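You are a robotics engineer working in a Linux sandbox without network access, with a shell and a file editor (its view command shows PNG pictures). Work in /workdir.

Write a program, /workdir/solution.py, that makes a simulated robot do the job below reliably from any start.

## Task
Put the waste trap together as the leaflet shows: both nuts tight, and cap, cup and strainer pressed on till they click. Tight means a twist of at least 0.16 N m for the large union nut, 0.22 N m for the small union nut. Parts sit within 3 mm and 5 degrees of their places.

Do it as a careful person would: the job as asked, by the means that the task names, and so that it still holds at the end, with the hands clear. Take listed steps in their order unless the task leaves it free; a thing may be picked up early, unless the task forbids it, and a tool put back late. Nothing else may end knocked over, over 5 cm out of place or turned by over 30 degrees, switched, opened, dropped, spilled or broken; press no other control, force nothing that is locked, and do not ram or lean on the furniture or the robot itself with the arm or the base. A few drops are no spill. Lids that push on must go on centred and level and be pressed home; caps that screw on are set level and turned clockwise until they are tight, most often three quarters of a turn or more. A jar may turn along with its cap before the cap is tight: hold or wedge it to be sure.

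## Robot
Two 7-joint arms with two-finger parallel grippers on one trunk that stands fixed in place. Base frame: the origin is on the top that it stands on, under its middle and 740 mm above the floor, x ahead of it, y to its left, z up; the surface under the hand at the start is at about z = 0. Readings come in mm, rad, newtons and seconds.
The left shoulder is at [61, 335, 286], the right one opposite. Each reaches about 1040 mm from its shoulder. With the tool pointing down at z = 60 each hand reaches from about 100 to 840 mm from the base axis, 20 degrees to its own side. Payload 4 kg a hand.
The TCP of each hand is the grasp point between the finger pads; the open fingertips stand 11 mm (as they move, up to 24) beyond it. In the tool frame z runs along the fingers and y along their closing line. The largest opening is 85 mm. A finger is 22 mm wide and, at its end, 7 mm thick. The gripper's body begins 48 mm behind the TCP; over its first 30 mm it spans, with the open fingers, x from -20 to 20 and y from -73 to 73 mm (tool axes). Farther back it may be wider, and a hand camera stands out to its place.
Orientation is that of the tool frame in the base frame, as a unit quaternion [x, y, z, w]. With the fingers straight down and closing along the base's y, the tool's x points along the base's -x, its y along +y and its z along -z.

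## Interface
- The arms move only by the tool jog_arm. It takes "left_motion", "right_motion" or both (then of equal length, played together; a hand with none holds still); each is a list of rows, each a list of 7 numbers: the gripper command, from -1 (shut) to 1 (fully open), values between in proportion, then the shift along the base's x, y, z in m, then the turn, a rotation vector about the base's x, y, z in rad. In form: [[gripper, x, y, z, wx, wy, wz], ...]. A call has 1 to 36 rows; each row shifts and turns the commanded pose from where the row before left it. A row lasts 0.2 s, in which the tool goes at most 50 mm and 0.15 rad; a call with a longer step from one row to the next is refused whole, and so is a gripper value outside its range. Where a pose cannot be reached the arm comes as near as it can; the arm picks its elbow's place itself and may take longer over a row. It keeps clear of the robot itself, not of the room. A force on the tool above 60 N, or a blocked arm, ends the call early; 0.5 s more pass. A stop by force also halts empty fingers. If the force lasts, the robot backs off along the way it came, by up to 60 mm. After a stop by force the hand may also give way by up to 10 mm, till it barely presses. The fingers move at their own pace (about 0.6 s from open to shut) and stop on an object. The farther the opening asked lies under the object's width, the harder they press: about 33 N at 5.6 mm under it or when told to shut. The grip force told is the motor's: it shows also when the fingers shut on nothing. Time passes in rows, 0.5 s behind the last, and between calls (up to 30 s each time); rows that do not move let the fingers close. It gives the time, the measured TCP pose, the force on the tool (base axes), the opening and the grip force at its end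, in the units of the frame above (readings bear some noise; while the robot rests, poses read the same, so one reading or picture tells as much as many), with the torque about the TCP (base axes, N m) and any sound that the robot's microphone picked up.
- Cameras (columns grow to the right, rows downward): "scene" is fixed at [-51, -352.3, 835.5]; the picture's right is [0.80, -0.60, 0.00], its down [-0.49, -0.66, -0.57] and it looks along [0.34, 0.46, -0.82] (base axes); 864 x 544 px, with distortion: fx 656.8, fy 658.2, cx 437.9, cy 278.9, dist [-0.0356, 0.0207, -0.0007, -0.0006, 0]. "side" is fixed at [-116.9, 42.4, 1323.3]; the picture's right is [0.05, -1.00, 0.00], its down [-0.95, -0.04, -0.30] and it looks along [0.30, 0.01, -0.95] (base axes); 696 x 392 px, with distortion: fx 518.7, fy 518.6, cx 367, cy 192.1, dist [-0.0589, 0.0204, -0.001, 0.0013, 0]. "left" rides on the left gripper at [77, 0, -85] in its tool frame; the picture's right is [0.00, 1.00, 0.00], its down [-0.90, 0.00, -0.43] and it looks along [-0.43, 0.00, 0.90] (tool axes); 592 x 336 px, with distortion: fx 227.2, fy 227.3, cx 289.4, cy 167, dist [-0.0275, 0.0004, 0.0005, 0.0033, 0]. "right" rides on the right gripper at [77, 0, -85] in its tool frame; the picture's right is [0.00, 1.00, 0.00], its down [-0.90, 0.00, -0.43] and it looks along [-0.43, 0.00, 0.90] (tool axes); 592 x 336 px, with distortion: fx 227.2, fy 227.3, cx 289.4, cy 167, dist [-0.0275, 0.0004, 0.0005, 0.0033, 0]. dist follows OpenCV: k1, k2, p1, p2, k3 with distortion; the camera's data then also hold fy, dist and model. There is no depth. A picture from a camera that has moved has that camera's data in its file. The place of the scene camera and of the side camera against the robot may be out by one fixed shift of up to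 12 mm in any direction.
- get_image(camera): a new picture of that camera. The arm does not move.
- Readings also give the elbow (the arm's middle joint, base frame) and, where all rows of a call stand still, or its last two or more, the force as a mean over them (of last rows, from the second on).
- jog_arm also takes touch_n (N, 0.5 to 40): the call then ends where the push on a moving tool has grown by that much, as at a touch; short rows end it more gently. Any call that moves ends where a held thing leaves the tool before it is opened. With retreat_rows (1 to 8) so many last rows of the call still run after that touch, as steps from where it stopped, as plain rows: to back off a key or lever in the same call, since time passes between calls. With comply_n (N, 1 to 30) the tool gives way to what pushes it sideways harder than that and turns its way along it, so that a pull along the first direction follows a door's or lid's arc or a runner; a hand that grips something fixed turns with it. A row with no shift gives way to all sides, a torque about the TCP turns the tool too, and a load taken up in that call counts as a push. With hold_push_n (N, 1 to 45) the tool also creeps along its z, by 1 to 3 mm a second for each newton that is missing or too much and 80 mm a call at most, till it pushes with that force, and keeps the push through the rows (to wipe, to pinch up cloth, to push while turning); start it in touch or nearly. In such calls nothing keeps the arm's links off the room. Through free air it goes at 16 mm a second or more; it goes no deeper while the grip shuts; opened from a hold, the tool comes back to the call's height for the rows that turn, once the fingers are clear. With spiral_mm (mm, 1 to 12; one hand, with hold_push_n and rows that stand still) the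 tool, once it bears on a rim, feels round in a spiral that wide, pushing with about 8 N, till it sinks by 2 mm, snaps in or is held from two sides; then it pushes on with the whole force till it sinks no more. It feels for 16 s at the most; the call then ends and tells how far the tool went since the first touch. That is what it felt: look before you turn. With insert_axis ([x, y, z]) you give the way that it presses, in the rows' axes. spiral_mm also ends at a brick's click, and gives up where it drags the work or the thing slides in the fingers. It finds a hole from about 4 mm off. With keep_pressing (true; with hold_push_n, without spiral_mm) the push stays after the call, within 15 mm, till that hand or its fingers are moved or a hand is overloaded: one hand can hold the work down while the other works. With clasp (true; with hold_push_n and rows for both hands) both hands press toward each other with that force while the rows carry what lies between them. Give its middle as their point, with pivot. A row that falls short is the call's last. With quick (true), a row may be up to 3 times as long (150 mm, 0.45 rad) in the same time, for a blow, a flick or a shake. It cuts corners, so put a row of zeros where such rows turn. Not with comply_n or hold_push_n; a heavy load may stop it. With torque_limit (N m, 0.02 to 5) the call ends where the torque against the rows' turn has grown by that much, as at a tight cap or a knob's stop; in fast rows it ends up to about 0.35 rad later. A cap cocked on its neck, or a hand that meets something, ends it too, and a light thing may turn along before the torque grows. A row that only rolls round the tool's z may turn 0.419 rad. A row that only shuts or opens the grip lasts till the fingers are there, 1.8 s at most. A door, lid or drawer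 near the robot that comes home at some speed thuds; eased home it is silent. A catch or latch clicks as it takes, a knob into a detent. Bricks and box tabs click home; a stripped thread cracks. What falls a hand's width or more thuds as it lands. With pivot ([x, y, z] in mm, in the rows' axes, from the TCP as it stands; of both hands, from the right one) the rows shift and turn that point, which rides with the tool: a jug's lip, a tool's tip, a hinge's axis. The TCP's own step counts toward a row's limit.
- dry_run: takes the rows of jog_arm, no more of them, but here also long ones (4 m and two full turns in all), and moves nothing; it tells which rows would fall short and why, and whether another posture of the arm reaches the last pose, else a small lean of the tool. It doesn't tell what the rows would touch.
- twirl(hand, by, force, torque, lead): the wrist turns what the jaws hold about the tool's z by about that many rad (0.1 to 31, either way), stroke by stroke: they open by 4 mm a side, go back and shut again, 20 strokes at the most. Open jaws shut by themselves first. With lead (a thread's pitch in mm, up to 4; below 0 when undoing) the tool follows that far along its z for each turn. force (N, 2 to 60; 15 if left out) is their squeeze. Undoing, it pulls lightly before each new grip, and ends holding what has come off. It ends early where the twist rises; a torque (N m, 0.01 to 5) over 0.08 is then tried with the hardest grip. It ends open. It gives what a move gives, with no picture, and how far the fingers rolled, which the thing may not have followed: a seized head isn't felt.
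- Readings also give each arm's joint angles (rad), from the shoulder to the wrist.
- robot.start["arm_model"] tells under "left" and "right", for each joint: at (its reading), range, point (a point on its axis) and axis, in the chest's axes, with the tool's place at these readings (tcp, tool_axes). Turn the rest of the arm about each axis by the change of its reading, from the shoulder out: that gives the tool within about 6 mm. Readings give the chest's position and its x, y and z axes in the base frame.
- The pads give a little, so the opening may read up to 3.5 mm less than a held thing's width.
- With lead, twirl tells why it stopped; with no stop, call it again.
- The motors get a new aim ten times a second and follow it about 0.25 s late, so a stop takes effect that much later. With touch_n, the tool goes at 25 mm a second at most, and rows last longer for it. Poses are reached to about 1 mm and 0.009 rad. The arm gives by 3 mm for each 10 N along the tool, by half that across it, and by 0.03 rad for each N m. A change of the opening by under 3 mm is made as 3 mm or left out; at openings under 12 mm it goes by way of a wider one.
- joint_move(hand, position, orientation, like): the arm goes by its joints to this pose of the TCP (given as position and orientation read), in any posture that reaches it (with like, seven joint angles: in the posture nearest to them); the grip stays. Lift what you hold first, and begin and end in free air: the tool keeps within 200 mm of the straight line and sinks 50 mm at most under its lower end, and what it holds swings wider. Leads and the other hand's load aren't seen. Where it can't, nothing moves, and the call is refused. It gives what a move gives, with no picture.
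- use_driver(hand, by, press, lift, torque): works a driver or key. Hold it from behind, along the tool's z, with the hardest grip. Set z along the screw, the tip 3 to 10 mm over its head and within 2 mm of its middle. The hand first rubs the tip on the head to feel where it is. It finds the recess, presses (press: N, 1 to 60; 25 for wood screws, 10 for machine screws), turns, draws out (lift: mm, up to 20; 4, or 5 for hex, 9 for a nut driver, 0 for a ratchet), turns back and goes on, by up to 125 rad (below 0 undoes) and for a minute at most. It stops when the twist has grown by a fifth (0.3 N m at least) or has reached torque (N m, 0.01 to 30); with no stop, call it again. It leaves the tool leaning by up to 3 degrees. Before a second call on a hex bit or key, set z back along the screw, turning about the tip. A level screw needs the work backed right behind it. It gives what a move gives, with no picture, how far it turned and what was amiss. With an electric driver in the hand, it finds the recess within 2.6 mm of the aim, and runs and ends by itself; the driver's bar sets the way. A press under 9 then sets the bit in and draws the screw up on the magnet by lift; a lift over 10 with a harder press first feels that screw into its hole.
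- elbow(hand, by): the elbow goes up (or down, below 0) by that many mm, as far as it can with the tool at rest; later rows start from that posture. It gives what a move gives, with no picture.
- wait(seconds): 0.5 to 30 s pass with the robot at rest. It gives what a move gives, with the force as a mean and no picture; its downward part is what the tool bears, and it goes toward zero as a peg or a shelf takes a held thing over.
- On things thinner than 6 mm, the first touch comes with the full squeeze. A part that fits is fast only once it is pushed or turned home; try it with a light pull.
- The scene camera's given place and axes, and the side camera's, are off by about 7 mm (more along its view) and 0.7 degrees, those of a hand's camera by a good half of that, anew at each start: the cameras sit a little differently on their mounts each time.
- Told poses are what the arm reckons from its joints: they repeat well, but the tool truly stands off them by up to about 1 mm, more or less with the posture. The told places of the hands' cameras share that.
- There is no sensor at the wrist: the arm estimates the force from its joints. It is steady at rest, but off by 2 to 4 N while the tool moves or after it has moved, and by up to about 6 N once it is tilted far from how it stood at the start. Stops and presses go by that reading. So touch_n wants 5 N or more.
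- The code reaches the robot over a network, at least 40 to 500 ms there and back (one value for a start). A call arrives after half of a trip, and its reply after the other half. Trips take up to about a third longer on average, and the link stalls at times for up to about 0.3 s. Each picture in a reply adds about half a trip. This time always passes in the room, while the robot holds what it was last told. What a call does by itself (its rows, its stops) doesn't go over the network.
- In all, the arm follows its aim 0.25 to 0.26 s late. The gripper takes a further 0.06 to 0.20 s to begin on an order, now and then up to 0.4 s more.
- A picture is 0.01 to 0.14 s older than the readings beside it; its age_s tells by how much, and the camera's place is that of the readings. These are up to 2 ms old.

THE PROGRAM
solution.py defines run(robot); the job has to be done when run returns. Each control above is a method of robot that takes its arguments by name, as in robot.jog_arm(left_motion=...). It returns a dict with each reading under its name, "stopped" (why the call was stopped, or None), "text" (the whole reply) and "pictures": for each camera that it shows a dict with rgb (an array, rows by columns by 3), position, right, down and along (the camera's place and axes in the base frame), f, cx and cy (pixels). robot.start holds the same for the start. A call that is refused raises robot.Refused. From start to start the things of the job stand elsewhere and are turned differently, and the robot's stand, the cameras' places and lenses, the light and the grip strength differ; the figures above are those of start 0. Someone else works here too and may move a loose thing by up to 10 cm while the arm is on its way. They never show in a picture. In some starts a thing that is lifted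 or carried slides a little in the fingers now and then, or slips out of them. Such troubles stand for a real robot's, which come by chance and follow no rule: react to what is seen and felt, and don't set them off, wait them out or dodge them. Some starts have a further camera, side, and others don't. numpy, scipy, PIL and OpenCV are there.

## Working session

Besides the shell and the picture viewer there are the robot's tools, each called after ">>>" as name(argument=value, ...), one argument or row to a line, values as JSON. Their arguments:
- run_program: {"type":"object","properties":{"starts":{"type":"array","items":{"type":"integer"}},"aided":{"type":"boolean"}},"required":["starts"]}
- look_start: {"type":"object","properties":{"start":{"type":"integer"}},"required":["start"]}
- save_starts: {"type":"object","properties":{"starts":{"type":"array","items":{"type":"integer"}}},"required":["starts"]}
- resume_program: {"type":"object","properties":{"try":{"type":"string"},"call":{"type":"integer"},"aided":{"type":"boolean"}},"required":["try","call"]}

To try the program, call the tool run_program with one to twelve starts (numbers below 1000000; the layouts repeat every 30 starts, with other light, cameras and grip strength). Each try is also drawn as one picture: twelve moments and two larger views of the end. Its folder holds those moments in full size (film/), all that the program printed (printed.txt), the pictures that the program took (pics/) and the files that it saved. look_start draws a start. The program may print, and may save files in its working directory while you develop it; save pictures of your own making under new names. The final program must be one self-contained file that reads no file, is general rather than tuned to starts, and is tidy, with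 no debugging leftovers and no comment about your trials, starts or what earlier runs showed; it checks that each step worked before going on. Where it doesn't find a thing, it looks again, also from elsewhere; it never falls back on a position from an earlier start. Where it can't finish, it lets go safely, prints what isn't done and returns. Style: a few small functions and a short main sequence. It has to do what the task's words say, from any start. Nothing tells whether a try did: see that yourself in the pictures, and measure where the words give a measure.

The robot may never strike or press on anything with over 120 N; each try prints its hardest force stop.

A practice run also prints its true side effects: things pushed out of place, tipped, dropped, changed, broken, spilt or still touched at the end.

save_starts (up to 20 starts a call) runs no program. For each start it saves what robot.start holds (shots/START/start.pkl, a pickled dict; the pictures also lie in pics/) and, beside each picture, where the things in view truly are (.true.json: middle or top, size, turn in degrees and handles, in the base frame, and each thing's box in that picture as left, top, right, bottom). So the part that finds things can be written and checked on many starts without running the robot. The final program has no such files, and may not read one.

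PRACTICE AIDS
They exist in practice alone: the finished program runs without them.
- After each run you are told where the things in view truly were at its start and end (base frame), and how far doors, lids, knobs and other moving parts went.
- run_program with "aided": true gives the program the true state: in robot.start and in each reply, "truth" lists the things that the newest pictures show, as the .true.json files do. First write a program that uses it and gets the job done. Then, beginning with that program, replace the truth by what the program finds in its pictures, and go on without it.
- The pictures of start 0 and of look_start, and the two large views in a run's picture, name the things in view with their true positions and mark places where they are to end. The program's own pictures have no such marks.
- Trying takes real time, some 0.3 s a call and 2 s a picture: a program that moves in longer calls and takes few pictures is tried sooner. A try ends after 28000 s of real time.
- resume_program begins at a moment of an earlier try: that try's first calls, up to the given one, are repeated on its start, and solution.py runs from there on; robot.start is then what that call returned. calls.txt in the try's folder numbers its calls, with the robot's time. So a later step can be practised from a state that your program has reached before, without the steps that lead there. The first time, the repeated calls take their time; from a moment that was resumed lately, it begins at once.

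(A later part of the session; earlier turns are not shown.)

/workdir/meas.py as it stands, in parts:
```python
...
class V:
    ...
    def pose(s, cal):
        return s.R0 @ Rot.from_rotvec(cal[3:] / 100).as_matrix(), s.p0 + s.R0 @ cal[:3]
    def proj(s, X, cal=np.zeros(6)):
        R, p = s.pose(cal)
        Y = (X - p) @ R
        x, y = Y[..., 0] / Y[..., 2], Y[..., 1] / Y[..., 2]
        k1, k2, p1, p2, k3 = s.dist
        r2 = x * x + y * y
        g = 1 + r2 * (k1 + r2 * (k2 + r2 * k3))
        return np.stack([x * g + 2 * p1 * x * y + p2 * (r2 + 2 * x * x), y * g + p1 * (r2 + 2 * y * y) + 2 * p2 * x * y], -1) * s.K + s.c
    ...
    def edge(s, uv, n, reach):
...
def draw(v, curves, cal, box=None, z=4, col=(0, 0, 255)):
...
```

View /workdir/v/a.png

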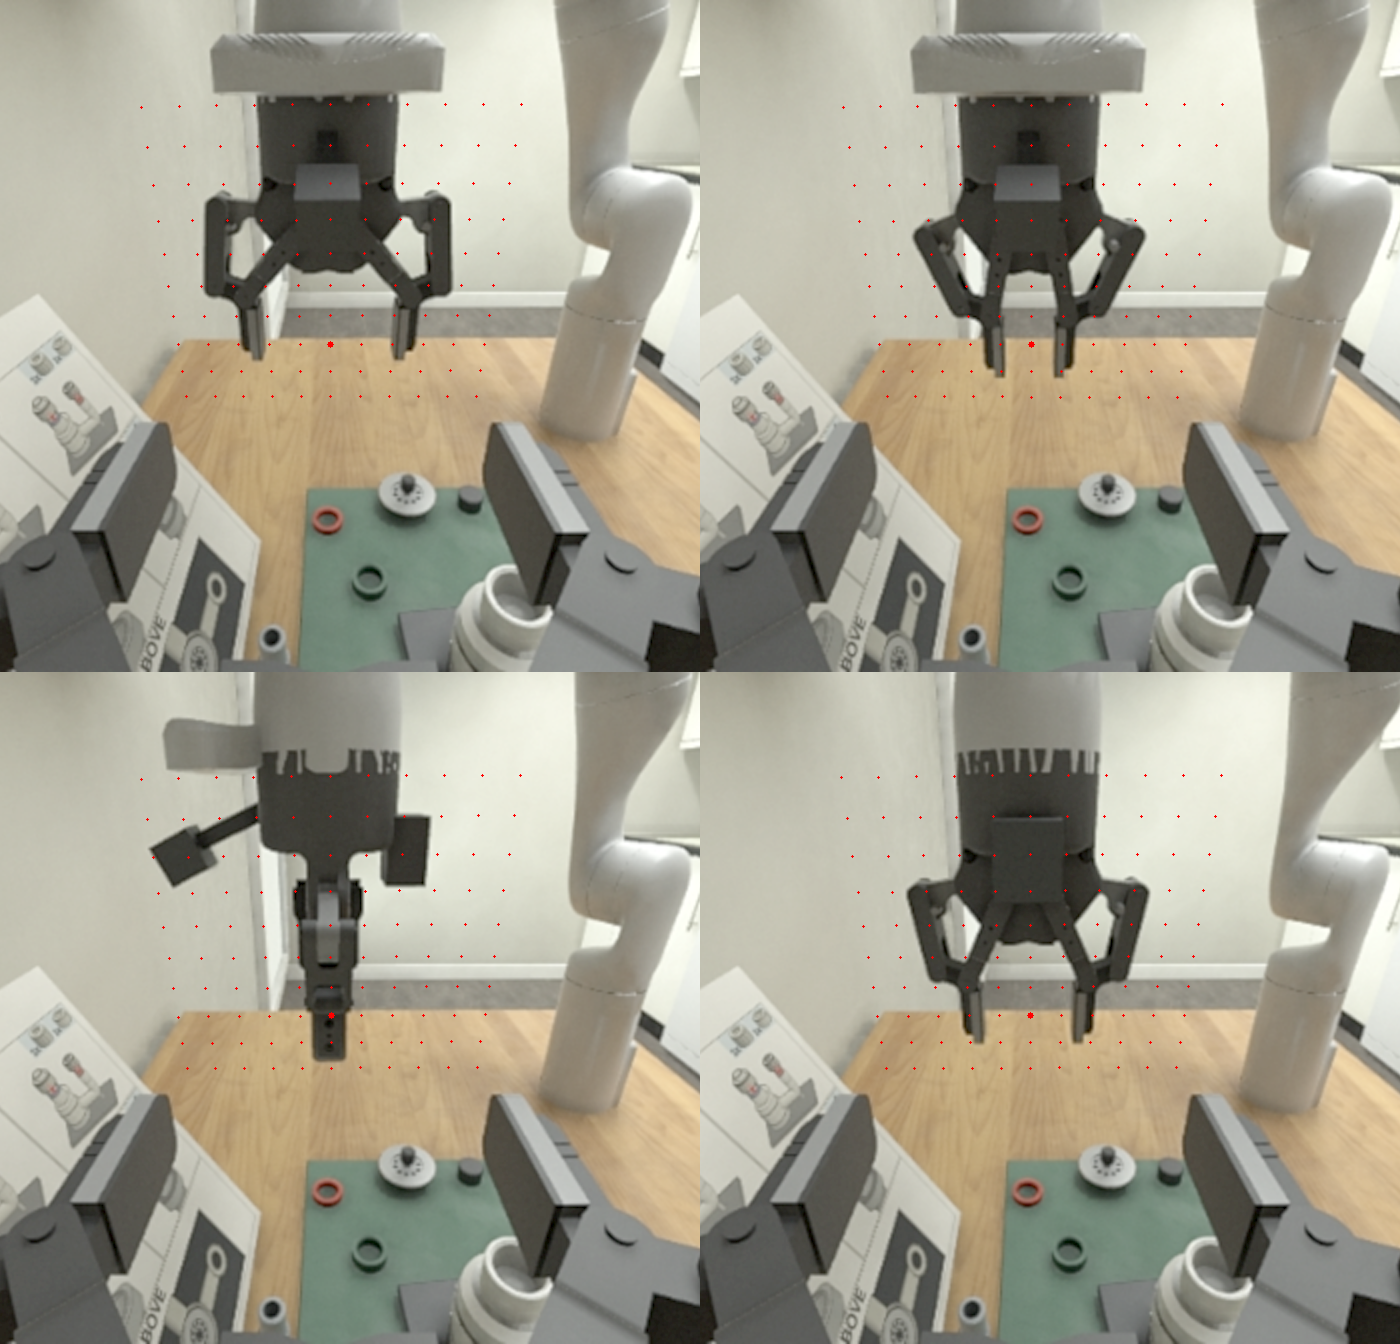

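```bash
cd /workdir; cat > lib1.py <<'EOF'
import numpy as np, cv2, pickle, os, time
from scipy.spatial.transform import Rotation as Rot
np.set_printoptions(precision=2,suppress=True,linewidth=150)
DOWN = np.array([[-1., 0, 0], [0, 1, 0], [0, 0, -1]])
def Rz(a): return Rot.from_rotvec([0, 0, a]).as_matrix()
def Ry(a): return Rot.from_rotvec([0, a, 0]).as_matrix()
def Rx(a): return Rot.from_rotvec([a, 0, 0]).as_matrix()
CAM_P = np.array([77., 0, -85])
def tip(w): return 11 + np.sqrt(57.15**2 - (w/2-5.3)**2) - 43.4
class Arm:
    def __init__(s, robot, side):
        s.robot, s.side = robot, side
        s.take(robot.start); s.sync()
        s.grip = min(1, s.opening / 42.5 - 1)
    def sync(s): s.cp, s.cR = s.p.copy(), s.R.copy()
    def take(s, r):
        s.r = r
        s.p = np.array(r[s.side + '_position'], float)
        s.R = Rot.from_quat(r[s.side + '_orientation']).as_matrix()
        s.opening = r[s.side + '_opening']
        s.f = np.array(r[s.side + '_ft_force']); s.m = np.array(r[s.side + '_moment'])
        s.q = np.array(r[s.side + '_joint angles'])
        return r
    def st(s, tag=''):
        extra = [l for l in s.r['text'].split('\n') if not l.startswith(('left_', 'right_', 'time_s', 'chest', 'left joints', 'right joints', 'truth'))]
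        print(tag, s.r['time_s'], s.p, 'f', s.f, 'm', s.m, 'w', s.opening, s.r[s.side + '_gripper_force'], extra or '')
    def jog(s, rows, **k):
        r = s.take(s.robot.jog_arm(**{s.side + '_motion': [[float(v) for v in r] for r in rows]}, **k))
        for w in rows:
            s.cp = s.cp + np.array(w[1:4]) * 1000; s.cR = Rot.from_rotvec(w[4:7]).as_matrix() @ s.cR
        if r['stopped'] or np.linalg.norm(s.cp - s.p) > 8 or 'hold_push_n' in k: s.sync()
        return r
    def move(s, p=None, R=None, width=None, step=40., turn=0.14, **k):
        if width is not None: s.grip = float(np.clip(width / 42.5 - 1, -1, 1))
        d = np.zeros(3) if p is None else np.asarray(p, float) - s.cp
        w = np.zeros(3) if R is None else Rot.from_matrix(R @ s.cR.T).as_rotvec()
        n = max(1, int(np.ceil(max(np.linalg.norm(d) / step, np.linalg.norm(w) / turn))))
        rows = [[s.grip, *(d / n / 1000), *(w / n)]] * n
        for i in range(0, n, 36):
            r = s.jog(rows[i:i + 36], **k)
            if r['stopped']: break
        return r
    def dz(s, z, **k): return s.move(s.cp + [0, 0, z], **k)
    def jm(s, p, R):
        s.take(s.robot.joint_move(hand=s.side, position=[float(v) for v in p], orientation=list(Rot.from_matrix(R).as_quat()))); s.sync()
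    def pic(s):
        r = s.robot.get_image(camera=s.side); s.truth = {t['name']: t for t in r.get('truth', [])}
        return r['pictures'][s.side]
PARTS = dict(pipe=('tail pipe', 32, 55), hose=('hose tail', 19, 58), blue=('large sealing ring', 41, 1.5), red=('small sealing ring', 30, 1.5), gasket=('sink gasket', 58, -2),
    lnut=('large union nut', 53, 6), snut=('small union nut', 42, 6), cap=('blanking cap', 26, 5), cup=('waste cup', 58, 29), strainer=('sink strainer', 14, 27))
EOF
cat > solution.py <<'EOF'
import sys, os
sys.path.insert(0,'/workdir')
from lib1 import *
def run(robot):
    L=Arm(robot,'left'); R=Arm(robot,'right')
    T={t['name']:t for t in robot.start['truth']}
    out=[]
    Rv=np.array([[0,0,1.],[0,0,0],[0,-1,0]]).T; Rv[:,1]=np.cross(Rv[:,2],Rv[:,0])
    def do(A,B,names,sg):
        for n in names:
            full,w,h=PARTS[n]; t=T[full]; c=np.array(t['centre']); z=t['foot_top_z'][0]+h+tip(w)
            Rg=Rz(-sg*0.3)@DOWN if n not in('snut',) else Rz(-0.0)@DOWN
            A.move([A.cp[0],A.cp[1],220])
            A.move([c[0],c[1],220],Rg,width=min(85,w+16))
            A.move([c[0],c[1],z]); A.st(n+' at')
            out.append((n,'pre',A.side,A.pic(),A.p.copy(),A.R.copy(),A.opening))
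            A.move(width=w-2); A.st(n+' light')
            out.append((n,'light',A.side,A.pic(),A.p.copy(),A.R.copy(),A.opening))
            A.move(width=0); A.st(n+' shut')
            A.move([c[0],c[1],220]); A.st(n+' up')
            out.append((n,'own',A.side,A.pic(),A.p.copy(),A.R.copy(),A.opening))
            A.move([380,-sg*20,390],Rz(-sg*1.57)@DOWN if False else Rg)
            for tilt,p in ((0,[400,sg*60,300+z-c[2]+70]),(0.9,[400,sg*50,370])):
                A.move(p,Rx(sg*tilt)@Rg); A.move()
                out.append((n,'show',B.side,B.pic(),A.p.copy(),A.R.copy(),A.opening))
            A.move([380,-sg*20,390],Rg)
            A.move([c[0],c[1],220]); A.move([c[0],c[1],z+0.5]); A.move(width=min(85,w+16)); A.move([c[0],c[1],220])
            pickle.dump(out,open('out.pkl','wb'))
    L.move([380,200,330]); L.jm([400,120,300],Rv)
    do(R,L,['pipe','hose','blue','red','gasket','lnut','snut','cap','strainer'],1)
    R.move([380,-250,330]); L.move([380,200,330])
    L.jm([380,250,330],Rz(0.3)@DOWN)
    R.jm([400,-120,300],Rz(np.pi)@Rv)
    do(L,R,['cup'],-1)
EOF
```

```text
(no output)
```

>>> run_program(
  starts=[0],
  aided=true,
)

```text
start 0: the program ran to its end; ended at 268 s after 216 calls; force stops 0; side effects: none; picture: runs/006_start0/film.png
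truly, at the start (base frame, mm): bottle trap middle [276.0, 46.0, 61.0], turned 95.0 degrees; tail pipe middle [408.0, 142.0, 51.0], turned 115.0 degrees; hose tail middle [438.0, 7.0, 39.0], turned -130.0 degrees; large sealing ring middle [290.0, 240.0, 13.0], turned -90.0 degrees; small sealing ring middle [402.0, -148.0, 13.0], turned -175.0 degrees; sink gasket middle [255.0, 315.0, 19.0], turned -90.0 degrees; large union nut middle [215.0, 240.0, 22.0], turned -90.0 degrees; small union nut middle [167.0, -90.0, 22.0], turned -18.0 degrees; blanking cap middle [251.0, -172.0, 17.0], turned 20.0 degrees; waste cup middle [401.0, 358.0, 32.0], turned 136.0 degrees; sink strainer middle [318.0, -174.0, 27.0], turned -174.0 degrees; waste trap leaflet middle [565.0, 80.0, 133.0], turned -90.0 degrees; green work board middle [295.0, 80.0, 12.0], turned -90.0 degrees
truly, at the end (base frame, mm): bottle trap middle [276.0, 46.0, 61.0], turned 95.0 degrees; tail pipe middle [408.0, 142.0, 51.0], turned 115.0 degrees; hose tail middle [438.0, 7.0, 39.0], turned -129.0 degrees; large sealing ring middle [321.0, 280.0, 13.0], turned -107.0 degrees; small sealing ring middle [401.0, -148.0, 13.0], turned -172.0 degrees; sink gasket middle [359.0, -11.0, 18.0], turned 22.0 degrees; large union nut middle [215.0, 241.0, 22.0], turned -91.0 degrees; small union nut middle [168.0, -89.0, 22.0], turned -12.0 degrees; blanking cap middle [252.0, -171.0, 17.0], turned 19.0 degrees; waste cup middle [404.0, 346.0, 32.0], turned 139.0 degrees; sink strainer middle [314.0, -183.0, 27.0], turned -168.0 degrees; waste trap leaflet middle [565.0, 80.0, 133.0], turned -90.0 degrees; green work board middle [295.0, 80.0, 12.0], turned -90.0 degrees
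2']
gasket shut 112.3 [254.  315.   39.1] f [-1.4 -0.5  8.1] m [-0.07 -0.02  0.11] w 26.9 33.0 ['stops so far: 2']
gasket up 114.0 [253.7 314.5 219.8] f [-0.8  0.7 -0.3] m [-0.06 -0.26  0.14] w 26.9 32.1 ['stops so far: 2']
lnut at 137.0 [214.9 240.8  34.4] f [-1.3  1.1  0.2] m [-0.04 -0.25  0.06] w 69.0 0.0 ['stops so far: 2']
lnut light 139.2 [215.6 240.   33.9] f [-1.2  1.1  0.3] m [-0.05 -0.26  0.07] w 52.6 6.0 ['stops so far: 2']
lnut shut 140.3 [215.6 240.   34. ] f [-1.1  1.1  0.5] m [-0.03 -0.25  0.05] w 52.6 31.1 ['stops so far: 2']
lnut up 142.7 [215.3 240.1 219.4] f [-0.5  1.1 -0.3] m [-0.09 -0.14  0.01] w 52.6 31.1 ['stops so far: 2']
snut at 165.6 [167.2 -88.9  36.6] f [0.6 0.3 0.7] m [-0.03  0.09  0.07] w 57.7 0.1 ['stops so far: 2']
snut light 166.7 [167.3 -88.9  36.8] f [0.8 0.4 0.9] m [-0.03  0.1   0.05] w 41.7 5.9 ['stops so far: 2']
snut shut 168.3 [167.3 -89.   36.9] f [0.8 0.3 1.3] m [-0.04  0.12  0.05] w 41.7 30.7 ['stops so far: 2']
snut up 169.9 [167.7 -89.6 220.3] f [ 0.1  0.4 -0.8] m [0.   0.04 0.12] w 41.7 30.8 ['stops so far: 2']
cap at 189.6 [ 251.  -171.5   36.2] f [ 0.  -0.1 -0.3] m [ 0.05 -0.1   0.13] w 42.5 0.0 ['stops so far: 2']
cap light 191.0 [ 251.7 -172.3   37. ] f [ 0.4 -0.3 -0.5] m [ 0.05 -0.06  0.12] w 25.7 9.6 ['stops so far: 2']
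cap shut 192.1 [ 251.7 -172.3   37. ] f [ 0.3 -0.3 -0.3] m [ 0.05 -0.07  0.1 ] w 25.7 31.4 ['stops so far: 2']
cap up 193.8 [ 250.9 -171.7  219.9] f [-0.8  0.7  0. ] m [ 0.06 -0.12  0.1 ] w 25.7 31.1 ['stops so far: 2']
strainer at 213.8 [ 317.6 -173.6   58.4] f [-1.   0.1  1.2] m [ 0.07 -0.19  0.12] w 29.6 0.1 ['stops so far: 2']
strainer light 215.1 [ 317.6 -173.2   59.3] f [-0.9  0.2  1.2] m [ 0.06 -0.21  0.11] w 14.8 12.1 ['stops so far: 2']
strainer shut 216.0 [ 317.6 -173.2   59.3] f [-0.8  0.3  1.3] m [ 0.06 -0.2   0.13] w 14.8 32.9 ['stops so far: 2']
strainer up 217.5 [ 318.1 -173.1  211.8] f [-0.3  0.6  0.3] m [ 0.05 -0.14  0.05] w 0.0 27.0 ['stops so far: 2', 'stopped in row 5 (right hand): the held thing left the tool; the commanded pose is now the measured one']
cup at 246.6 [399.8 357.7  55.9] f [0.  0.  0.2] m [-0.05 -0.06  0.02] w 74.5 0.1 ['stops so far: 2']
cup light 248.4 [399.8 357.9  56. ] f [0.  0.1 0.1] m [-0.05 -0.08  0.02] w 57.7 6.6 ['stops so far: 2']
cup shut 249.4 [399.8 357.9  56.1] f [-0.1  0.   0.6] m [-0.04 -0.06  0.02] w 57.7 31.2 ['stops so far: 2']
cup up 251.0 [400.  357.9 219.7] f [ 0.2 -0.9  0.1] m [ 0.18  0.06 -0.03] w 57.7 30.7 ['stops so far: 2']
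```

```bash
cd /workdir; head -22 runs/006_start0/printed.txt; cat > m2.py <<'EOF'
from meas import *
o=pickle.load(open('runs/006_start0/out.pkl','rb'))
rows=[]
for i in range(0,50,5):
    ims=[]
    for n,tag,side,pic,P,R,w in o[i+1:i+5]:
        v=V(pic); u=v.proj(P+R@[0,0,18]) 
        b=(int(u[0]-60),int(u[1]-60),120,120)
        ims.append(draw(v,[],np.zeros(6),b,z=2))
    rows.append(np.hstack(ims))
cv2.imwrite('v/a.png',np.hstack([np.vstack(rows[:5]),np.vstack(rows[5:])]))
EOF
python3 m2.py
```

```text
pipe at 13.1 [432.2 135.2 156.3] f [ 0.9 -1.6 -1.9] m [0.13 0.08 0.09] w 48.4 0.1 ['right hand out of reach, approached as far as the arm can: row 3 (row 3: the arm would meet the other arm; short by 10.0 mm and 0.0 rad)', 'stops so far: 1', 'stopped in row 4 (left hand): the arm was blocked (hand on the other arm); the commanded pose is now the measured one']
pipe light 14.2 [430.8 135.6 157.4] f [-0.1 -0.1 -1.6] m [ 0.11 -0.03 -0.01] w 30.4 0.0 ['stops so far: 1']
pipe shut 15.3 [430.8 135.6 157.3] f [-0.2 -0.2 -1.6] m [ 0.12 -0.07  0.  ] w 0.0 26.1 ['stops so far: 1']
pipe up 16.2 [411.9 138.5 219.8] f [ 7.2 -4.5 -2.8] m [0.13 0.1  0.41] w 0.0 26.6 ['stops so far: 1']
hose at 33.8 [437.5   6.1  84.4] f [-0.2 -0.7  0.3] m [ 0.21 -0.01  0.  ] w 34.7 0.0 ['stops so far: 2']
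hose light 35.0 [437.7   6.4  84.3] f [ 0.  -0.5  0.5] m [ 0.18  0.   -0.01] w 17.9 3.5 ['stops so far: 2']
hose shut 36.1 [437.7   6.4  84.3] f [ 0.  -0.6  0.6] m [0.21 0.   0.  ] w 17.9 30.7 ['stops so far: 2']
hose up 37.6 [437.8   6.1 222.7] f [0.3 1.2 0.8] m [-0.19 -0.04  0.07] w 17.9 31.3 ['stops so far: 2']
blue at 56.1 [289.6 239.6  34.1] f [-0.2  0.4  0.4] m [-0.05 -0.14  0.  ] w 56.9 0.0 ['stops so far: 2']
blue light 57.4 [290.1 239.6  34.5] f [-0.4  0.4  0.8] m [-0.01 -0.19  0.02] w 39.4 1.7 ['stops so far: 2']
blue shut 58.7 [289.3 240.4  36.4] f [-0.2  0.2  2.7] m [ 0.   -0.08  0.03] w 19.1 32.8 ['stops so far: 2']
blue up 60.4 [289.2 239.  223.2] f [ 0.   1.1 -0.3] m [ 0.01 -0.04  0.13] w 19.1 32.4 ['stops so far: 2']
red at 83.4 [ 400.8 -147.9   32.7] f [-0.2  1.1  1. ] m [-0.07 -0.16  0.21] w 46.0 0.0 ['stops so far: 2']
red light 85.1 [ 401.4 -148.4   33.1] f [-0.5  1.   1.3] m [-0.06 -0.17  0.21] w 28.5 0.2 ['stops so far: 2']
red shut 86.6 [ 401.6 -147.9   33.5] f [-0.1  2.1  3.2] m [-0.01 -0.17  0.18] w 14.4 32.4 ['stops so far: 2']
red up 88.3 [ 401.4 -148.5  219.5] f [-0.6  1.2  0.4] m [-0.17 -0.09  0.07] w 14.4 32.8 ['stops so far: 2']
gasket at 109.1 [255.  315.7  34.7] f [-0.2  0.7  2.2] m [-0.08 -0.07  0.05] w 74.5 0.0 ['stops so far: 2']
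gasket light 110.4 [254.4 314.5  33.3] f [-0.3  0.6  1.4] m [-0.08 -0.08  0.03] w 56.9 0.6 ['stops so far: 2']
gasket shut 112.3 [254.  315.   39.1] f [-1.4 -0.5  8.1] m [-0.07 -0.02  0.11] w 26.9 33.0 ['stops so far: 2']
gasket up 114.0 [253.7 314.5 219.8] f [-0.8  0.7 -0.3] m [-0.06 -0.26  0.14] w 26.9 32.1 ['stops so far: 2']
lnut at 137.0 [214.9 240.8  34.4] f [-1.3  1.1  0.2] m [-0.04 -0.25  0.06] w 69.0 0.0 ['stops so far: 2']
lnut light 139.2 [215.6 240.   33.9] f [-1.2  1.1  0.3] m [-0.05 -0.26  0.07] w 52.6 6.0 ['stops so far: 2']
```

View /workdir/v/a.png

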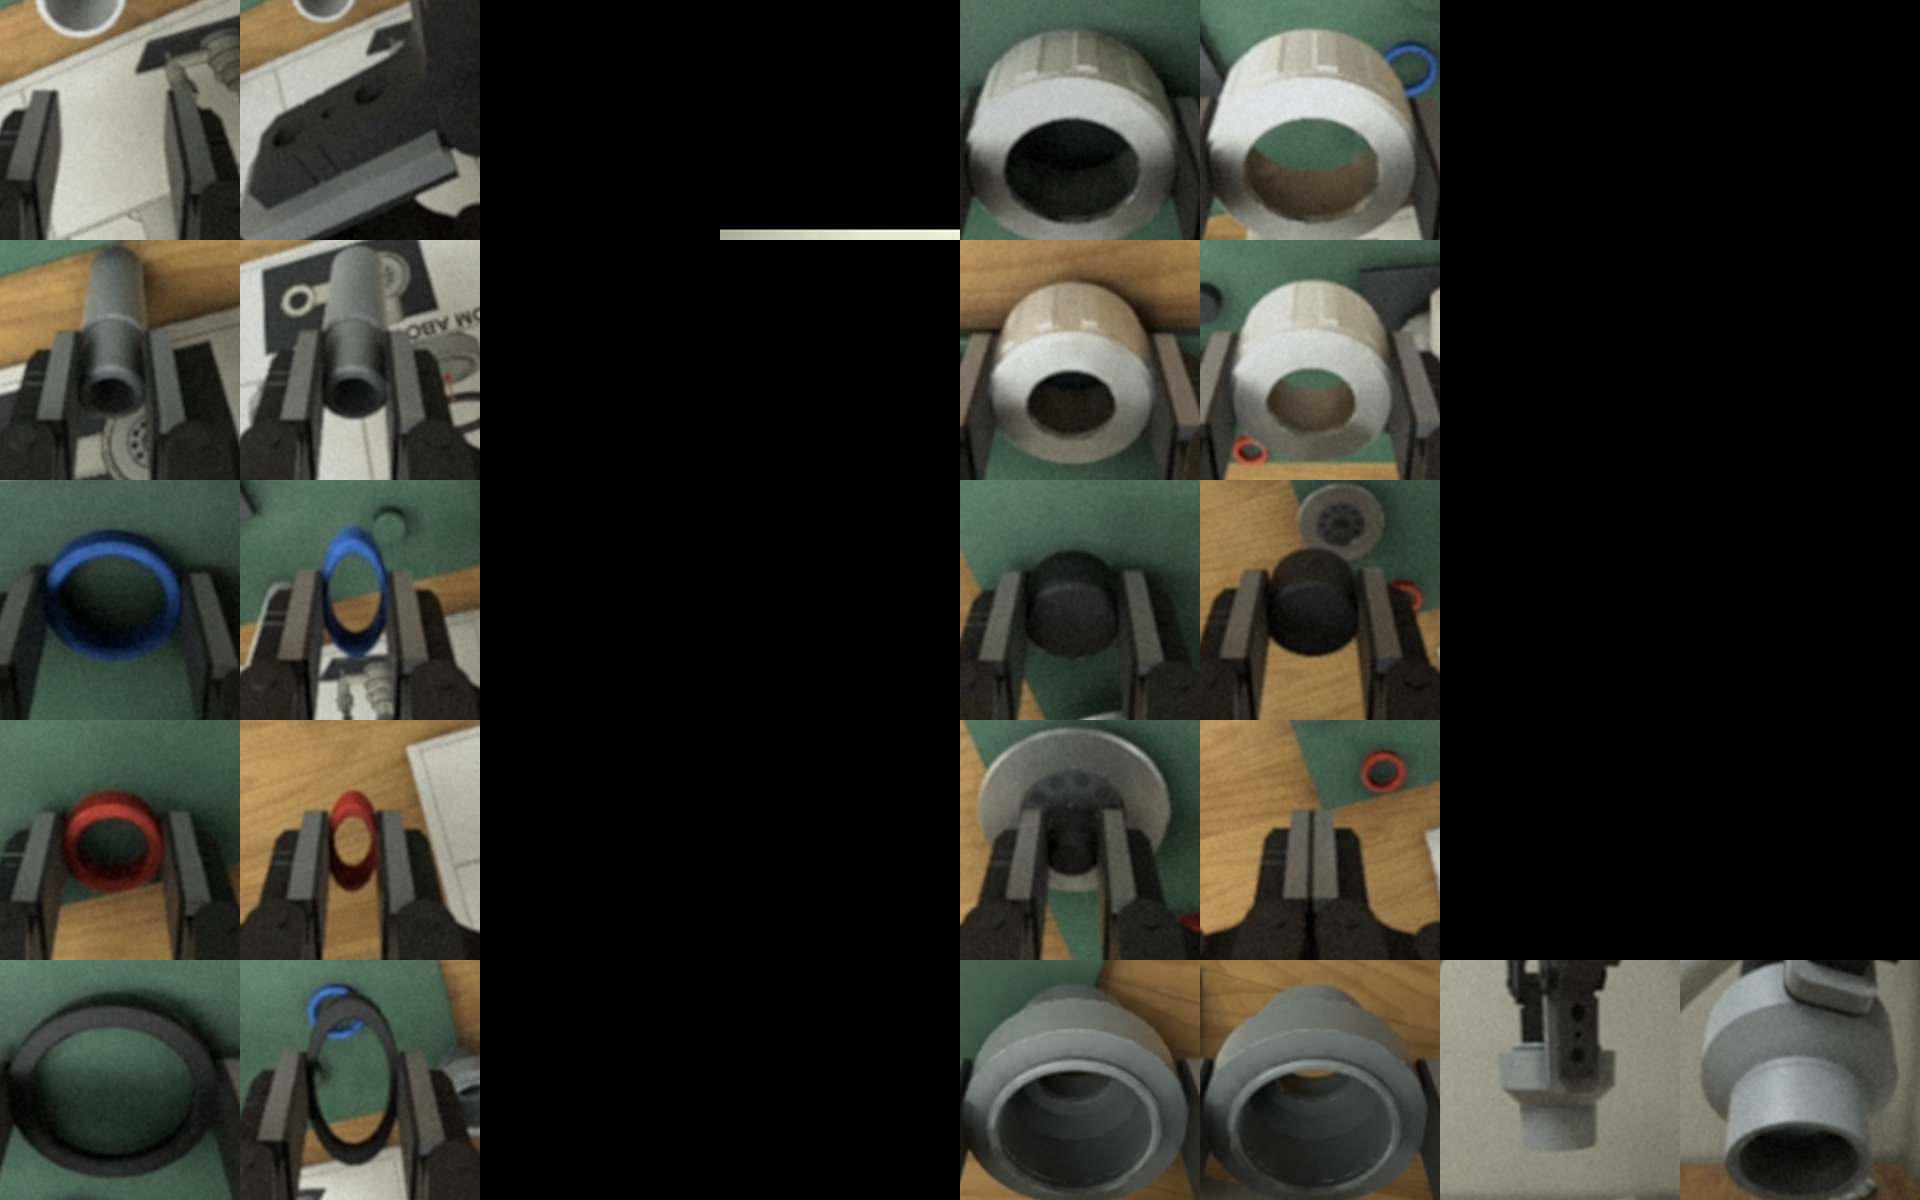

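```bash
cd /workdir; cat > solution.py <<'EOF'
import sys, os
sys.path.insert(0,'/workdir')
from lib1 import *
def run(robot):
    L=Arm(robot,'left'); R=Arm(robot,'right')
    T={t['name']:t for t in robot.start['truth']}
    out=[]
    Rv=np.array([[0,0,1.],[0,0,0],[0,-1,0]]).T; Rv[:,1]=np.cross(Rv[:,2],Rv[:,0])
    def do(A,B,names,sg):
        for n in names:
            full,w,h=PARTS[n]; t=T[full]; c=np.array(t['centre']); z=t['foot_top_z'][0]+h+tip(w)
            Rg=Rz(-sg*0.0)@DOWN
            if c[1]>0: B.move([500,400,400])
            A.move([A.cp[0],A.cp[1],220])
            A.move([c[0],c[1],220],Rg,width=min(85,w+16))
            A.move([c[0],c[1],z]); 
            soft=n in('blue','red','gasket')
            A.move(width=w-2 if soft else 0); A.st(n+' shut')
            A.move([c[0],c[1],220]); A.st(n+' up')
            out.append((n,'own',A.side,A.pic(),A.p.copy(),A.R.copy(),A.opening))
            A.move([400,-100,300]); 
            A.move([400,-100,390],Rz(-1.57)@DOWN)
            if c[1]>0: B.move([400,120,300])
            for Rs,p in ((Rz(-1.57)@DOWN,[400,50,300+z-c[2]+70]),(Rx(0.9)@Rz(-1.57)@DOWN,[400,50,380])):
                A.move(p,Rs); A.move(); A.st('show')
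                out.append((n,'show',B.side,B.pic(),A.p.copy(),A.R.copy(),A.opening))
            A.move([400,-100,390],Rz(-1.57)@DOWN);A.move([400,-100,300],Rg)
            if c[1]>0: B.move([500,400,400])
            A.move([c[0],c[1],220]); A.move([c[0],c[1],z+0.5]); A.move(width=min(85,w+16)); A.move([c[0],c[1],220])
            A.move([400,-100,300])
            pickle.dump(out,open('out.pkl','wb'))
    L.move([380,200,330]); L.jm([400,120,300],Rv)
    do(R,L,['red','snut','cap','strainer','pipe','hose','lnut','gasket'],1)
EOF
```

```text
(no output)
```

>>> run_program(
  starts=[30],
  aided=true,
)

```text
start 30: the program ran to its end; ended at 330 s after 182 calls; force stops 0; side effects: none; picture: runs/007_start30/film.png
truly, at the start (base frame, mm): bottle trap middle [276.0, 46.0, 61.0], turned 95.0 degrees; tail pipe middle [408.0, 142.0, 51.0], turned 115.0 degrees; hose tail middle [438.0, 7.0, 39.0], turned -130.0 degrees; large sealing ring middle [290.0, 240.0, 13.0], turned -90.0 degrees; small sealing ring middle [402.0, -148.0, 13.0], turned -175.0 degrees; sink gasket middle [255.0, 315.0, 19.0], turned -90.0 degrees; large union nut middle [215.0, 240.0, 22.0], turned -90.0 degrees; small union nut middle [167.0, -90.0, 22.0], turned -18.0 degrees; blanking cap middle [251.0, -172.0, 17.0], turned 20.0 degrees; waste cup middle [401.0, 358.0, 32.0], turned 136.0 degrees; sink strainer middle [318.0, -174.0, 27.0], turned -174.0 degrees; waste trap leaflet middle [565.0, 80.0, 133.0], turned -90.0 degrees; green work board middle [295.0, 80.0, 12.0], turned -90.0 degrees
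truly, at the end (base frame, mm): bottle trap middle [276.0, 46.0, 61.0], turned 95.0 degrees; tail pipe middle [408.0, 143.0, 51.0], turned 115.0 degrees; hose tail middle [438.0, 8.0, 39.0], turned -129.0 degrees; large sealing ring middle [290.0, 240.0, 13.0], turned -90.0 degrees; small sealing ring middle [402.0, -157.0, 13.0], turned -172.0 degrees; sink gasket middle [256.0, 310.0, 19.0], turned -87.0 degrees; large union nut middle [216.0, 241.0, 22.0], turned -90.0 degrees; small union nut middle [167.0, -90.0, 22.0], turned -18.0 degrees; blanking cap middle [251.0, -171.0, 17.0], turned 19.0 degrees; waste cup middle [401.0, 358.0, 32.0], turned 136.0 degrees; sink strainer middle [318.0, -173.0, 27.0], turned -173.0 degrees; waste trap leaflet middle [565.0, 80.0, 133.0], turned -90.0 degrees; green work board middle [295.0, 80.0, 12.0], turned -90.0 degrees
8 380.4] f [ 1.9  0.3 -1.8] m [0.08 0.06 0.23] w 28.0 0.0 
snut shut 49.9 [167.  -90.1  36.7] f [-1.3  1.2 -0.9] m [-0.14 -0.33  0.04] w 42.0 41.6 
snut up 51.7 [166.9 -89.3 220. ] f [-0.7  1.1 -2.8] m [-0.23 -0.16 -0.21] w 42.0 42.0 
show 61.5 [399.6  50.5 384.6] f [ 0.1 -0.5 -0.3] m [ 0.03 -0.09  0.03] w 42.0 41.7 
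show 65.1 [399.7  50.8 379.4] f [ 1.5  0.6 -3. ] m [0.11 0.25 0.27] w 42.0 40.9 
cap shut 86.7 [ 250.8 -171.1   36.2] f [-0.7  0.3 -1.6] m [ 0.06 -0.11  0.07] w 26.0 41.8 
cap up 88.5 [ 250.3 -171.5  218.9] f [-1.3  0.  -1.9] m [ 0.02 -0.19 -0.04] w 26.0 41.8 
show 96.5 [399.8  50.4 389.4] f [-0.1 -0.8  0. ] m [ 0.12 -0.25 -0.01] w 26.0 41.6 
show 100.2 [400.3  51.1 378.8] f [ 0.3  1.6 -1.3] m [-0.12 -0.23  0.01] w 26.0 41.6 
strainer shut 120.2 [ 317.6 -173.4   58.1] f [-0.6  0.1  0.2] m [0.03 0.04 0.07] w 14.8 41.5 
strainer up 121.9 [ 317.5 -173.4  218.9] f [ 0.9 -0.5 -1.2] m [-0.07  0.04 -0.02] w 14.8 41.7 
show 131.0 [400.1  51.1 401.8] f [-0.2  0.6 -0.1] m [ 0.11 -0.05  0.08] w 14.8 41.9 
show 134.5 [400.3  50.8 379.3] f [ 1.3  0.3 -1.6] m [-0.05  0.14 -0.02] w 14.8 41.7 
pipe shut 158.6 [408.5 142.9  85.9] f [-1.1  0.3  0.4] m [-0.11 -0.3  -0.1 ] w 32.0 41.5 
pipe up 160.1 [408.  143.8 219.7] f [-0.3  0.6 -2.5] m [-0.03 -0.26  0.02] w 32.0 42.0 
show 170.9 [400.2  50.9 403.8] f [-1.  -0.7 -0.2] m [ 0.15 -0.27 -0.06] w 32.0 41.9 
show 174.4 [400.3  51.2 377.8] f [ 1.   2.1 -1.5] m [-0.17  0.    0.21] w 32.0 42.3 
hose shut 199.7 [438.3   8.4  80.7] f [ 0.  -0.3 -0.4] m [ 0.18 -0.14 -0.04] w 18.0 41.7 
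hose up 201.5 [438.2   8.4 219. ] f [-0.3  0.3 -1.2] m [ 0.16 -0.1  -0.21] w 18.0 41.3 
show 212.8 [400.3  51.6 412.2] f [-0.2  0.1 -1.9] m [-0.08 -0.03 -0.01] w 18.0 40.9 
show 216.4 [399.9  51.4 378.2] f [ 2.   0.8 -1.6] m [-0.09  0.06  0.25] w 18.0 41.7 
lnut shut 242.5 [215.  241.5  32.7] f [-0.5  0.9  0.1] m [-0.1  -0.22  0.09] w 52.8 41.4 
lnut up 244.3 [215.1 241.5 218.9] f [-0.2  0.5 -2.1] m [-0.01  0.06 -0.08] w 52.8 42.0 
show 255.6 [400.2  51.4 380.7] f [-0.6 -0.3 -1.6] m [ 0.11 -0.22 -0.05] w 52.8 42.0 
show 259.1 [400.5  51.7 378. ] f [ 2.   1.7 -0.5] m [-0.14  0.2   0.19] w 52.8 41.7 
gasket shut 289.7 [255.3 315.7  31.9] f [-0.2 -0.4 -0.5] m [ 0.04 -0.07  0.  ] w 56.0 1.1 
gasket up 292.2 [255.2 316.6 217.2] f [-0.7  0.5 -1.6] m [-0.13 -0.18 -0.02] w 56.0 0.0 
show 304.6 [400.4  50.8 383.6] f [-0.6 -0.4 -1.9] m [ 0.24 -0.36  0.11] w 56.0 0.0 
show 308.9 [400.7  51.2 377.9] f [ 0.6  1.1 -1.2] m [-0.04  0.07  0.16] w 56.0 0.1
```

```bash
cd /workdir; head -4 runs/007_start30/printed.txt; cat > m2.py <<'EOF'
from meas import *
o=pickle.load(open('runs/007_start30/out.pkl','rb'))
rows=[]
for i in range(0,24,3):
    ims=[]
    for n,tag,side,pic,P,R,w in o[i:i+3]:
        v=V(pic); u=v.proj(P+R@[0,0,18 if tag=='own' or n not in('pipe','hose') else 40]) 
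        b=(int(u[0]-80),int(u[1]-80),160,160)
        ims.append(draw(v,[],np.zeros(6),b,z=2))
    rows.append(np.hstack(ims))
cv2.imwrite('v/a.png',np.hstack([np.vstack(rows[:4]),np.vstack(rows[4:])]))
EOF
python3 m2.py
```

```text
red shut 14.8 [ 401.  -148.2   33.6] f [-1.3  0.4 -1. ] m [-0.02 -0.16 -0.05] w 28.8 1.3 
red up 16.6 [ 401.5 -148.1  219.9] f [ 1.4  0.3 -1.2] m [ 0.07  0.17 -0.01] w 28.4 0.0 
show 25.6 [399.7  49.7 390.8] f [-0.9 -0.1 -1.7] m [ 0.02 -0.2   0.08] w 28.4 0.2 
show 29.1 [400.3  49.8 380.4] f [ 1.9  0.3 -1.8] m [0.08 0.06 0.23] w 28.0 0.0 
```

View /workdir/v/a.png

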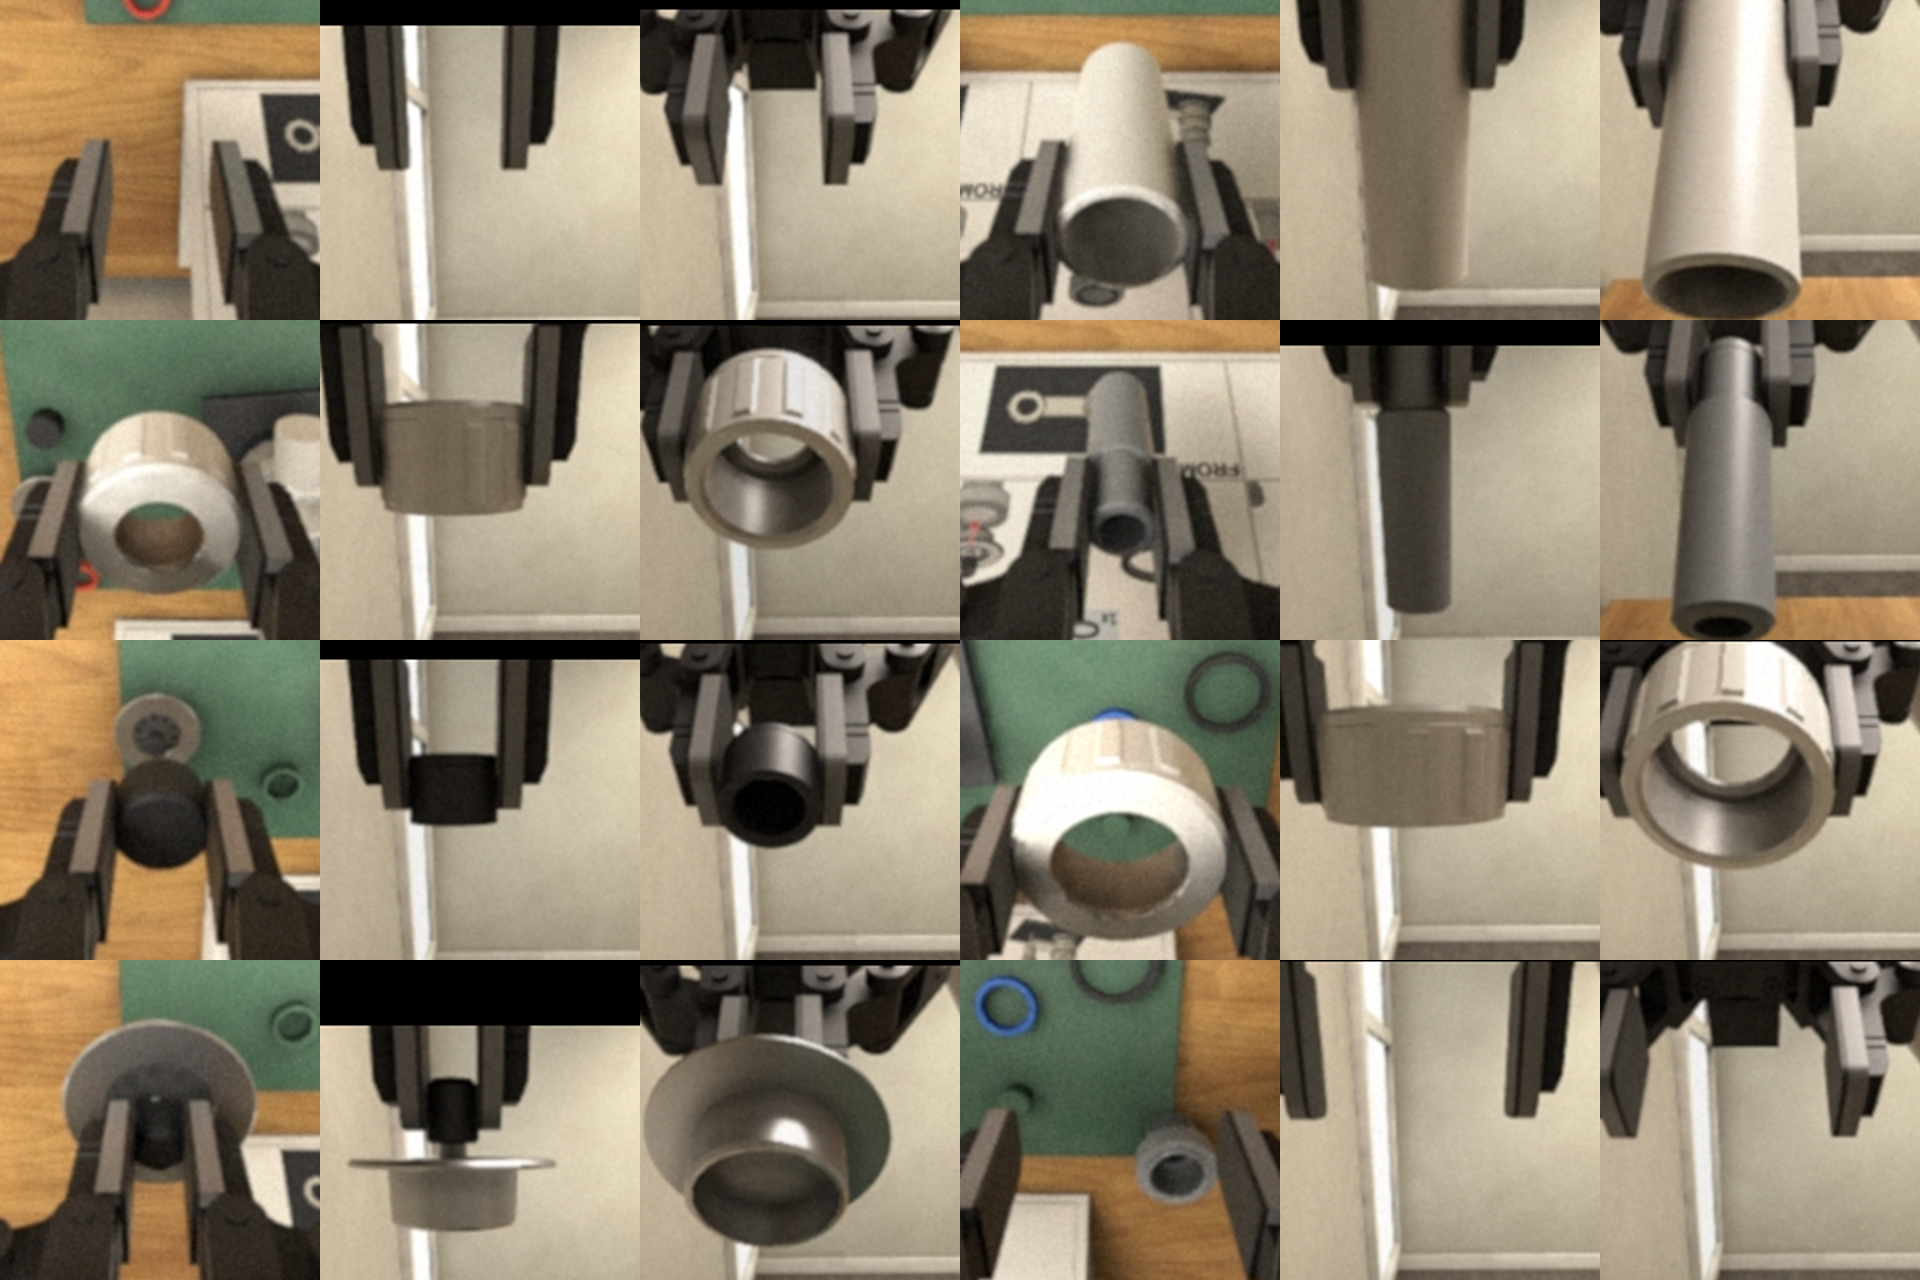

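```bash
cd /workdir; cat > m3.py <<'EOF'
from meas import *
np.set_printoptions(precision=2,suppress=True,linewidth=150)
o=pickle.load(open('runs/007_start30/out.pkl','rb'))
o6=pickle.load(open('runs/006_start0/out.pkl','rb'))
from lib1 import PARTS,tip
# all views expressed with the part held: pose of part in tool frame = offset (3) + tilt (2); cameras calibrated freely
prof=dict(
 snut=[(20.3,0),(16,0),(20.3,27),(11.2,27)],
 lnut=[(25.7,0),(21.6,0),(25.7,27),(16.7,27)],
 cap=[(13,0),(9.3,0),(13,18)],
 strainer=[(18.5,0),(17,0),(30,16),(30,18),(7.4,38),(7.4,22),(15,18)],
 pipe=[(16,1),(14,0),(16,84),(14,85)],
 hose=[(10.5,0.5),(6,0),(10.5,56),(9,77),(6,78)],
 cup=[(20,0),(16.3,0),(20,18),(29,28),(29,45),(22,48),(20,48)])
def solidmask(n):
    P=dict(snut=[(16,0),(20.3,0),(20.3,27),(11.2,27),(11.2,23),(16,23)],lnut=[(21.6,0),(25.7,0),(25.7,27),(16.7,27),(16.7,23),(21.6,23)],
      cap=[(9.3,0),(13,0),(13,18),(0,18),(0,15),(9.3,15)],strainer=[(17,0),(18.5,0),(18.5,16),(30,16),(30,18),(4,18),(4,22),(7.4,22),(7.4,38),(0,38),(0,16),(17,16)],
      pipe=[(14,0),(16,0),(16,85),(14,85)],hose=[(6,0),(10.5,0),(10.5,56),(9,56),(9,78),(6,78)],
      cup=[(16.3,0),(20,0),(20,18),(29,28),(29,45),(22,45),(22,48),(20,48),(20,28),(13,20),(16.3,16)])[n]
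    m=np.zeros((400,160),np.uint8); cv2.fillPoly(m,[(np.array(P)*4+[0,20]).astype(np.int32)],1); return cv2.erode(m,np.ones((3,3)))
def run(groups,names):
    def frame(x,k,P,R,n):
        w,h=PARTS[n][1:]; q=x[12+5*k:17+5*k]
        Q=R@Rot.from_rotvec([q[3]/100,q[4]/100,0]).as_matrix()@np.diag([1,-1,-1]); return P+R@(q[:3]+[0,0,h+tip(w)]),Q
    base=12+5*len(names); idx={}; x=[0]*base
    for n in names: idx[n]=len(x); x+=list(np.ravel(prof[n]))
    x=np.array(x,float); x0=x.copy()
    t=np.arange(72)*2*np.pi/72; U=np.c_[np.cos(t),np.sin(t),0*t]
    def pts(x,k,n,j,P,R):
        c,Q=frame(x,k,P,R,n); r,z=x[idx[n]+2*j:idx[n]+2*j+2]; return c+(U*r+[0,0,z])@Q.T
    cal=lambda x,s:x[:6] if s=='left' else x[6:12]
    for reach in (12,9,7,5,4,3,2,2,1.5):
        obs=[]
        for k,n in enumerate(names):
            m=solidmask(n)
            for _,tag,side,pic,P,R,w in groups[n]:
                v=V(pic,side); c,Q=frame(x,k,P,R,n); cam=v.pose(cal(x,side))[1]
                for j in range(len(prof[n])):
                    C=pts(x,k,n,j,P,R); d=cam-C; d/=np.linalg.norm(d,axis=1,keepdims=True)
                    S=C[:,None]+d[:,None]*np.arange(1.5,90,0.7)[None,:,None]; Y=(S-c)@Q
                    vis=~m[np.clip(Y[...,2]*4+20,0,399).astype(int),np.clip(np.hypot(Y[...,0],Y[...,1])*4,0,159).astype(int)].any(1)
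                    Y=(S-P)@R; vis&=~((abs(Y[...,0])<12)&(abs(Y[...,1])>w/2-0.5)&(abs(Y[...,1])<w/2+14)&(Y[...,2]<tip(w)+1)).any(1)
                    uv=v.proj(C,cal(x,side)); tg=np.roll(uv,-1,0)-np.roll(uv,1,0); nn=tg[:,::-1]*[1,-1]; nn/=np.linalg.norm(nn,axis=1,keepdims=True)
                    off,b,ok=v.edge(uv,nn,reach); ok&=vis
                    obs.append((v,k,n,j,P,R,ok,(uv+off[:,None]*nn)[ok],nn[ok],np.minimum(b[ok]/25,1)))
        def res(x):
            r=[w*((v.proj(pts(x,k,n,j,P,R)[ok],cal(x,v.side))-t)*nn).sum(1) for v,k,n,j,P,R,ok,t,nn,w in obs]
            pw=np.r_[[.3,.3,.3,1,1,1]*2,[1,3,1,3,.5]*len(names),np.full(len(x)-base,20 if reach>3 else 0.5)]
            return np.concatenate(r+[(x-x0)*pw*0.3])
        s=least_squares(res,x,loss='soft_l1',f_scale=reach/4,max_nfev=5); x=s.x
    print(x[:12]); ims=[]
    for k,n in enumerate(names):
        pr=x[idx[n]:idx[n]+2*len(prof[n])].reshape(-1,2).copy(); pr[:,1]-=pr[0,1]-prof[n][0][1]
        print(n,x[12+5*k:17+5*k],pr.round(1).tolist())
        for _,tag,side,pic,P,R,w in groups[n][::2]:
            v=V(pic); cs=[pts(x,k,n,j,P,R)[ok] for vv,kk,nn_,j,PP,RR,ok,*_ in obs if kk==k and PP is P]
            u=v.proj(np.vstack(cs),cal(x,side)); u=(u.min(0)+u.max(0))/2
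            ims.append(draw(v,cs,cal(x,side),(int(u[0]-80),int(u[1]-80),160,160),z=2))
    return ims
names=['snut','lnut','cap','strainer','pipe','hose']
ims=run({n:[e for e in o if e[0]==n] for n in names},names)
ims+=run({'cup':[e for e in o6 if e[0]=='cup'][2:]},['cup'])
ims.append(ims[0]*0)
cv2.imwrite('v/a.png',np.vstack([np.hstack(ims[i:i+5]) for i in (0,5,10)]))
EOF
time python3 m3.py
```

```text
[ 0.35  4.92 12.15  2.93  6.25 -1.69 -1.37 -3.87  2.63 -0.62  0.55 -7.01]
snut [-0.22 -0.5   1.9   5.58  5.44] [[18.6, 0.0], [14.7, -0.4], [21.1, 26.9], [11.1, 28.6]]
lnut [-0.86 -0.83  0.16  6.32  0.13] [[24.2, 0.0], [24.2, 0.0], [27.0, 27.3], [16.6, 28.1]]
cap [-1.82  0.79  0.17  3.01 -4.68] [[12.7, 0.0], [12.7, -0.0], [12.4, 17.6]]
strainer [-2.46  1.02  0.28  0.13 -1.67] [[17.0, 0.0], [17.0, -0.0], [29.6, 17.1], [28.1, 19.1], [7.2, 37.7], [8.0, 19.0], [16.1, 18.1]]
pipe [0.88 0.57 0.88 1.02 1.26] [[13.9, 1.0], [13.9, 1.0], [15.6, 85.5], [15.7, 85.6]]
hose [-0.19 -0.71 -0.    3.38  0.98] [[10.4, 0.5], [7.5, -0.4], [10.2, 54.0], [9.2, 77.4], [7.0, 79.9]]
[-5.08  3.05  1.75  2.83  6.65  0.35  2.21  2.64  7.36  2.51 -0.72 -1.86]
cup [0.55 0.69 0.2  1.1  1.65] [[17.3, 0.0], [17.2, -0.0], [19.2, 18.5], [28.2, 29.7], [26.5, 47.6], [19.0, 49.3], [19.0, 49.4]]
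real	0m17.173s
user	0m21.419s
sys	0m0.144s
```

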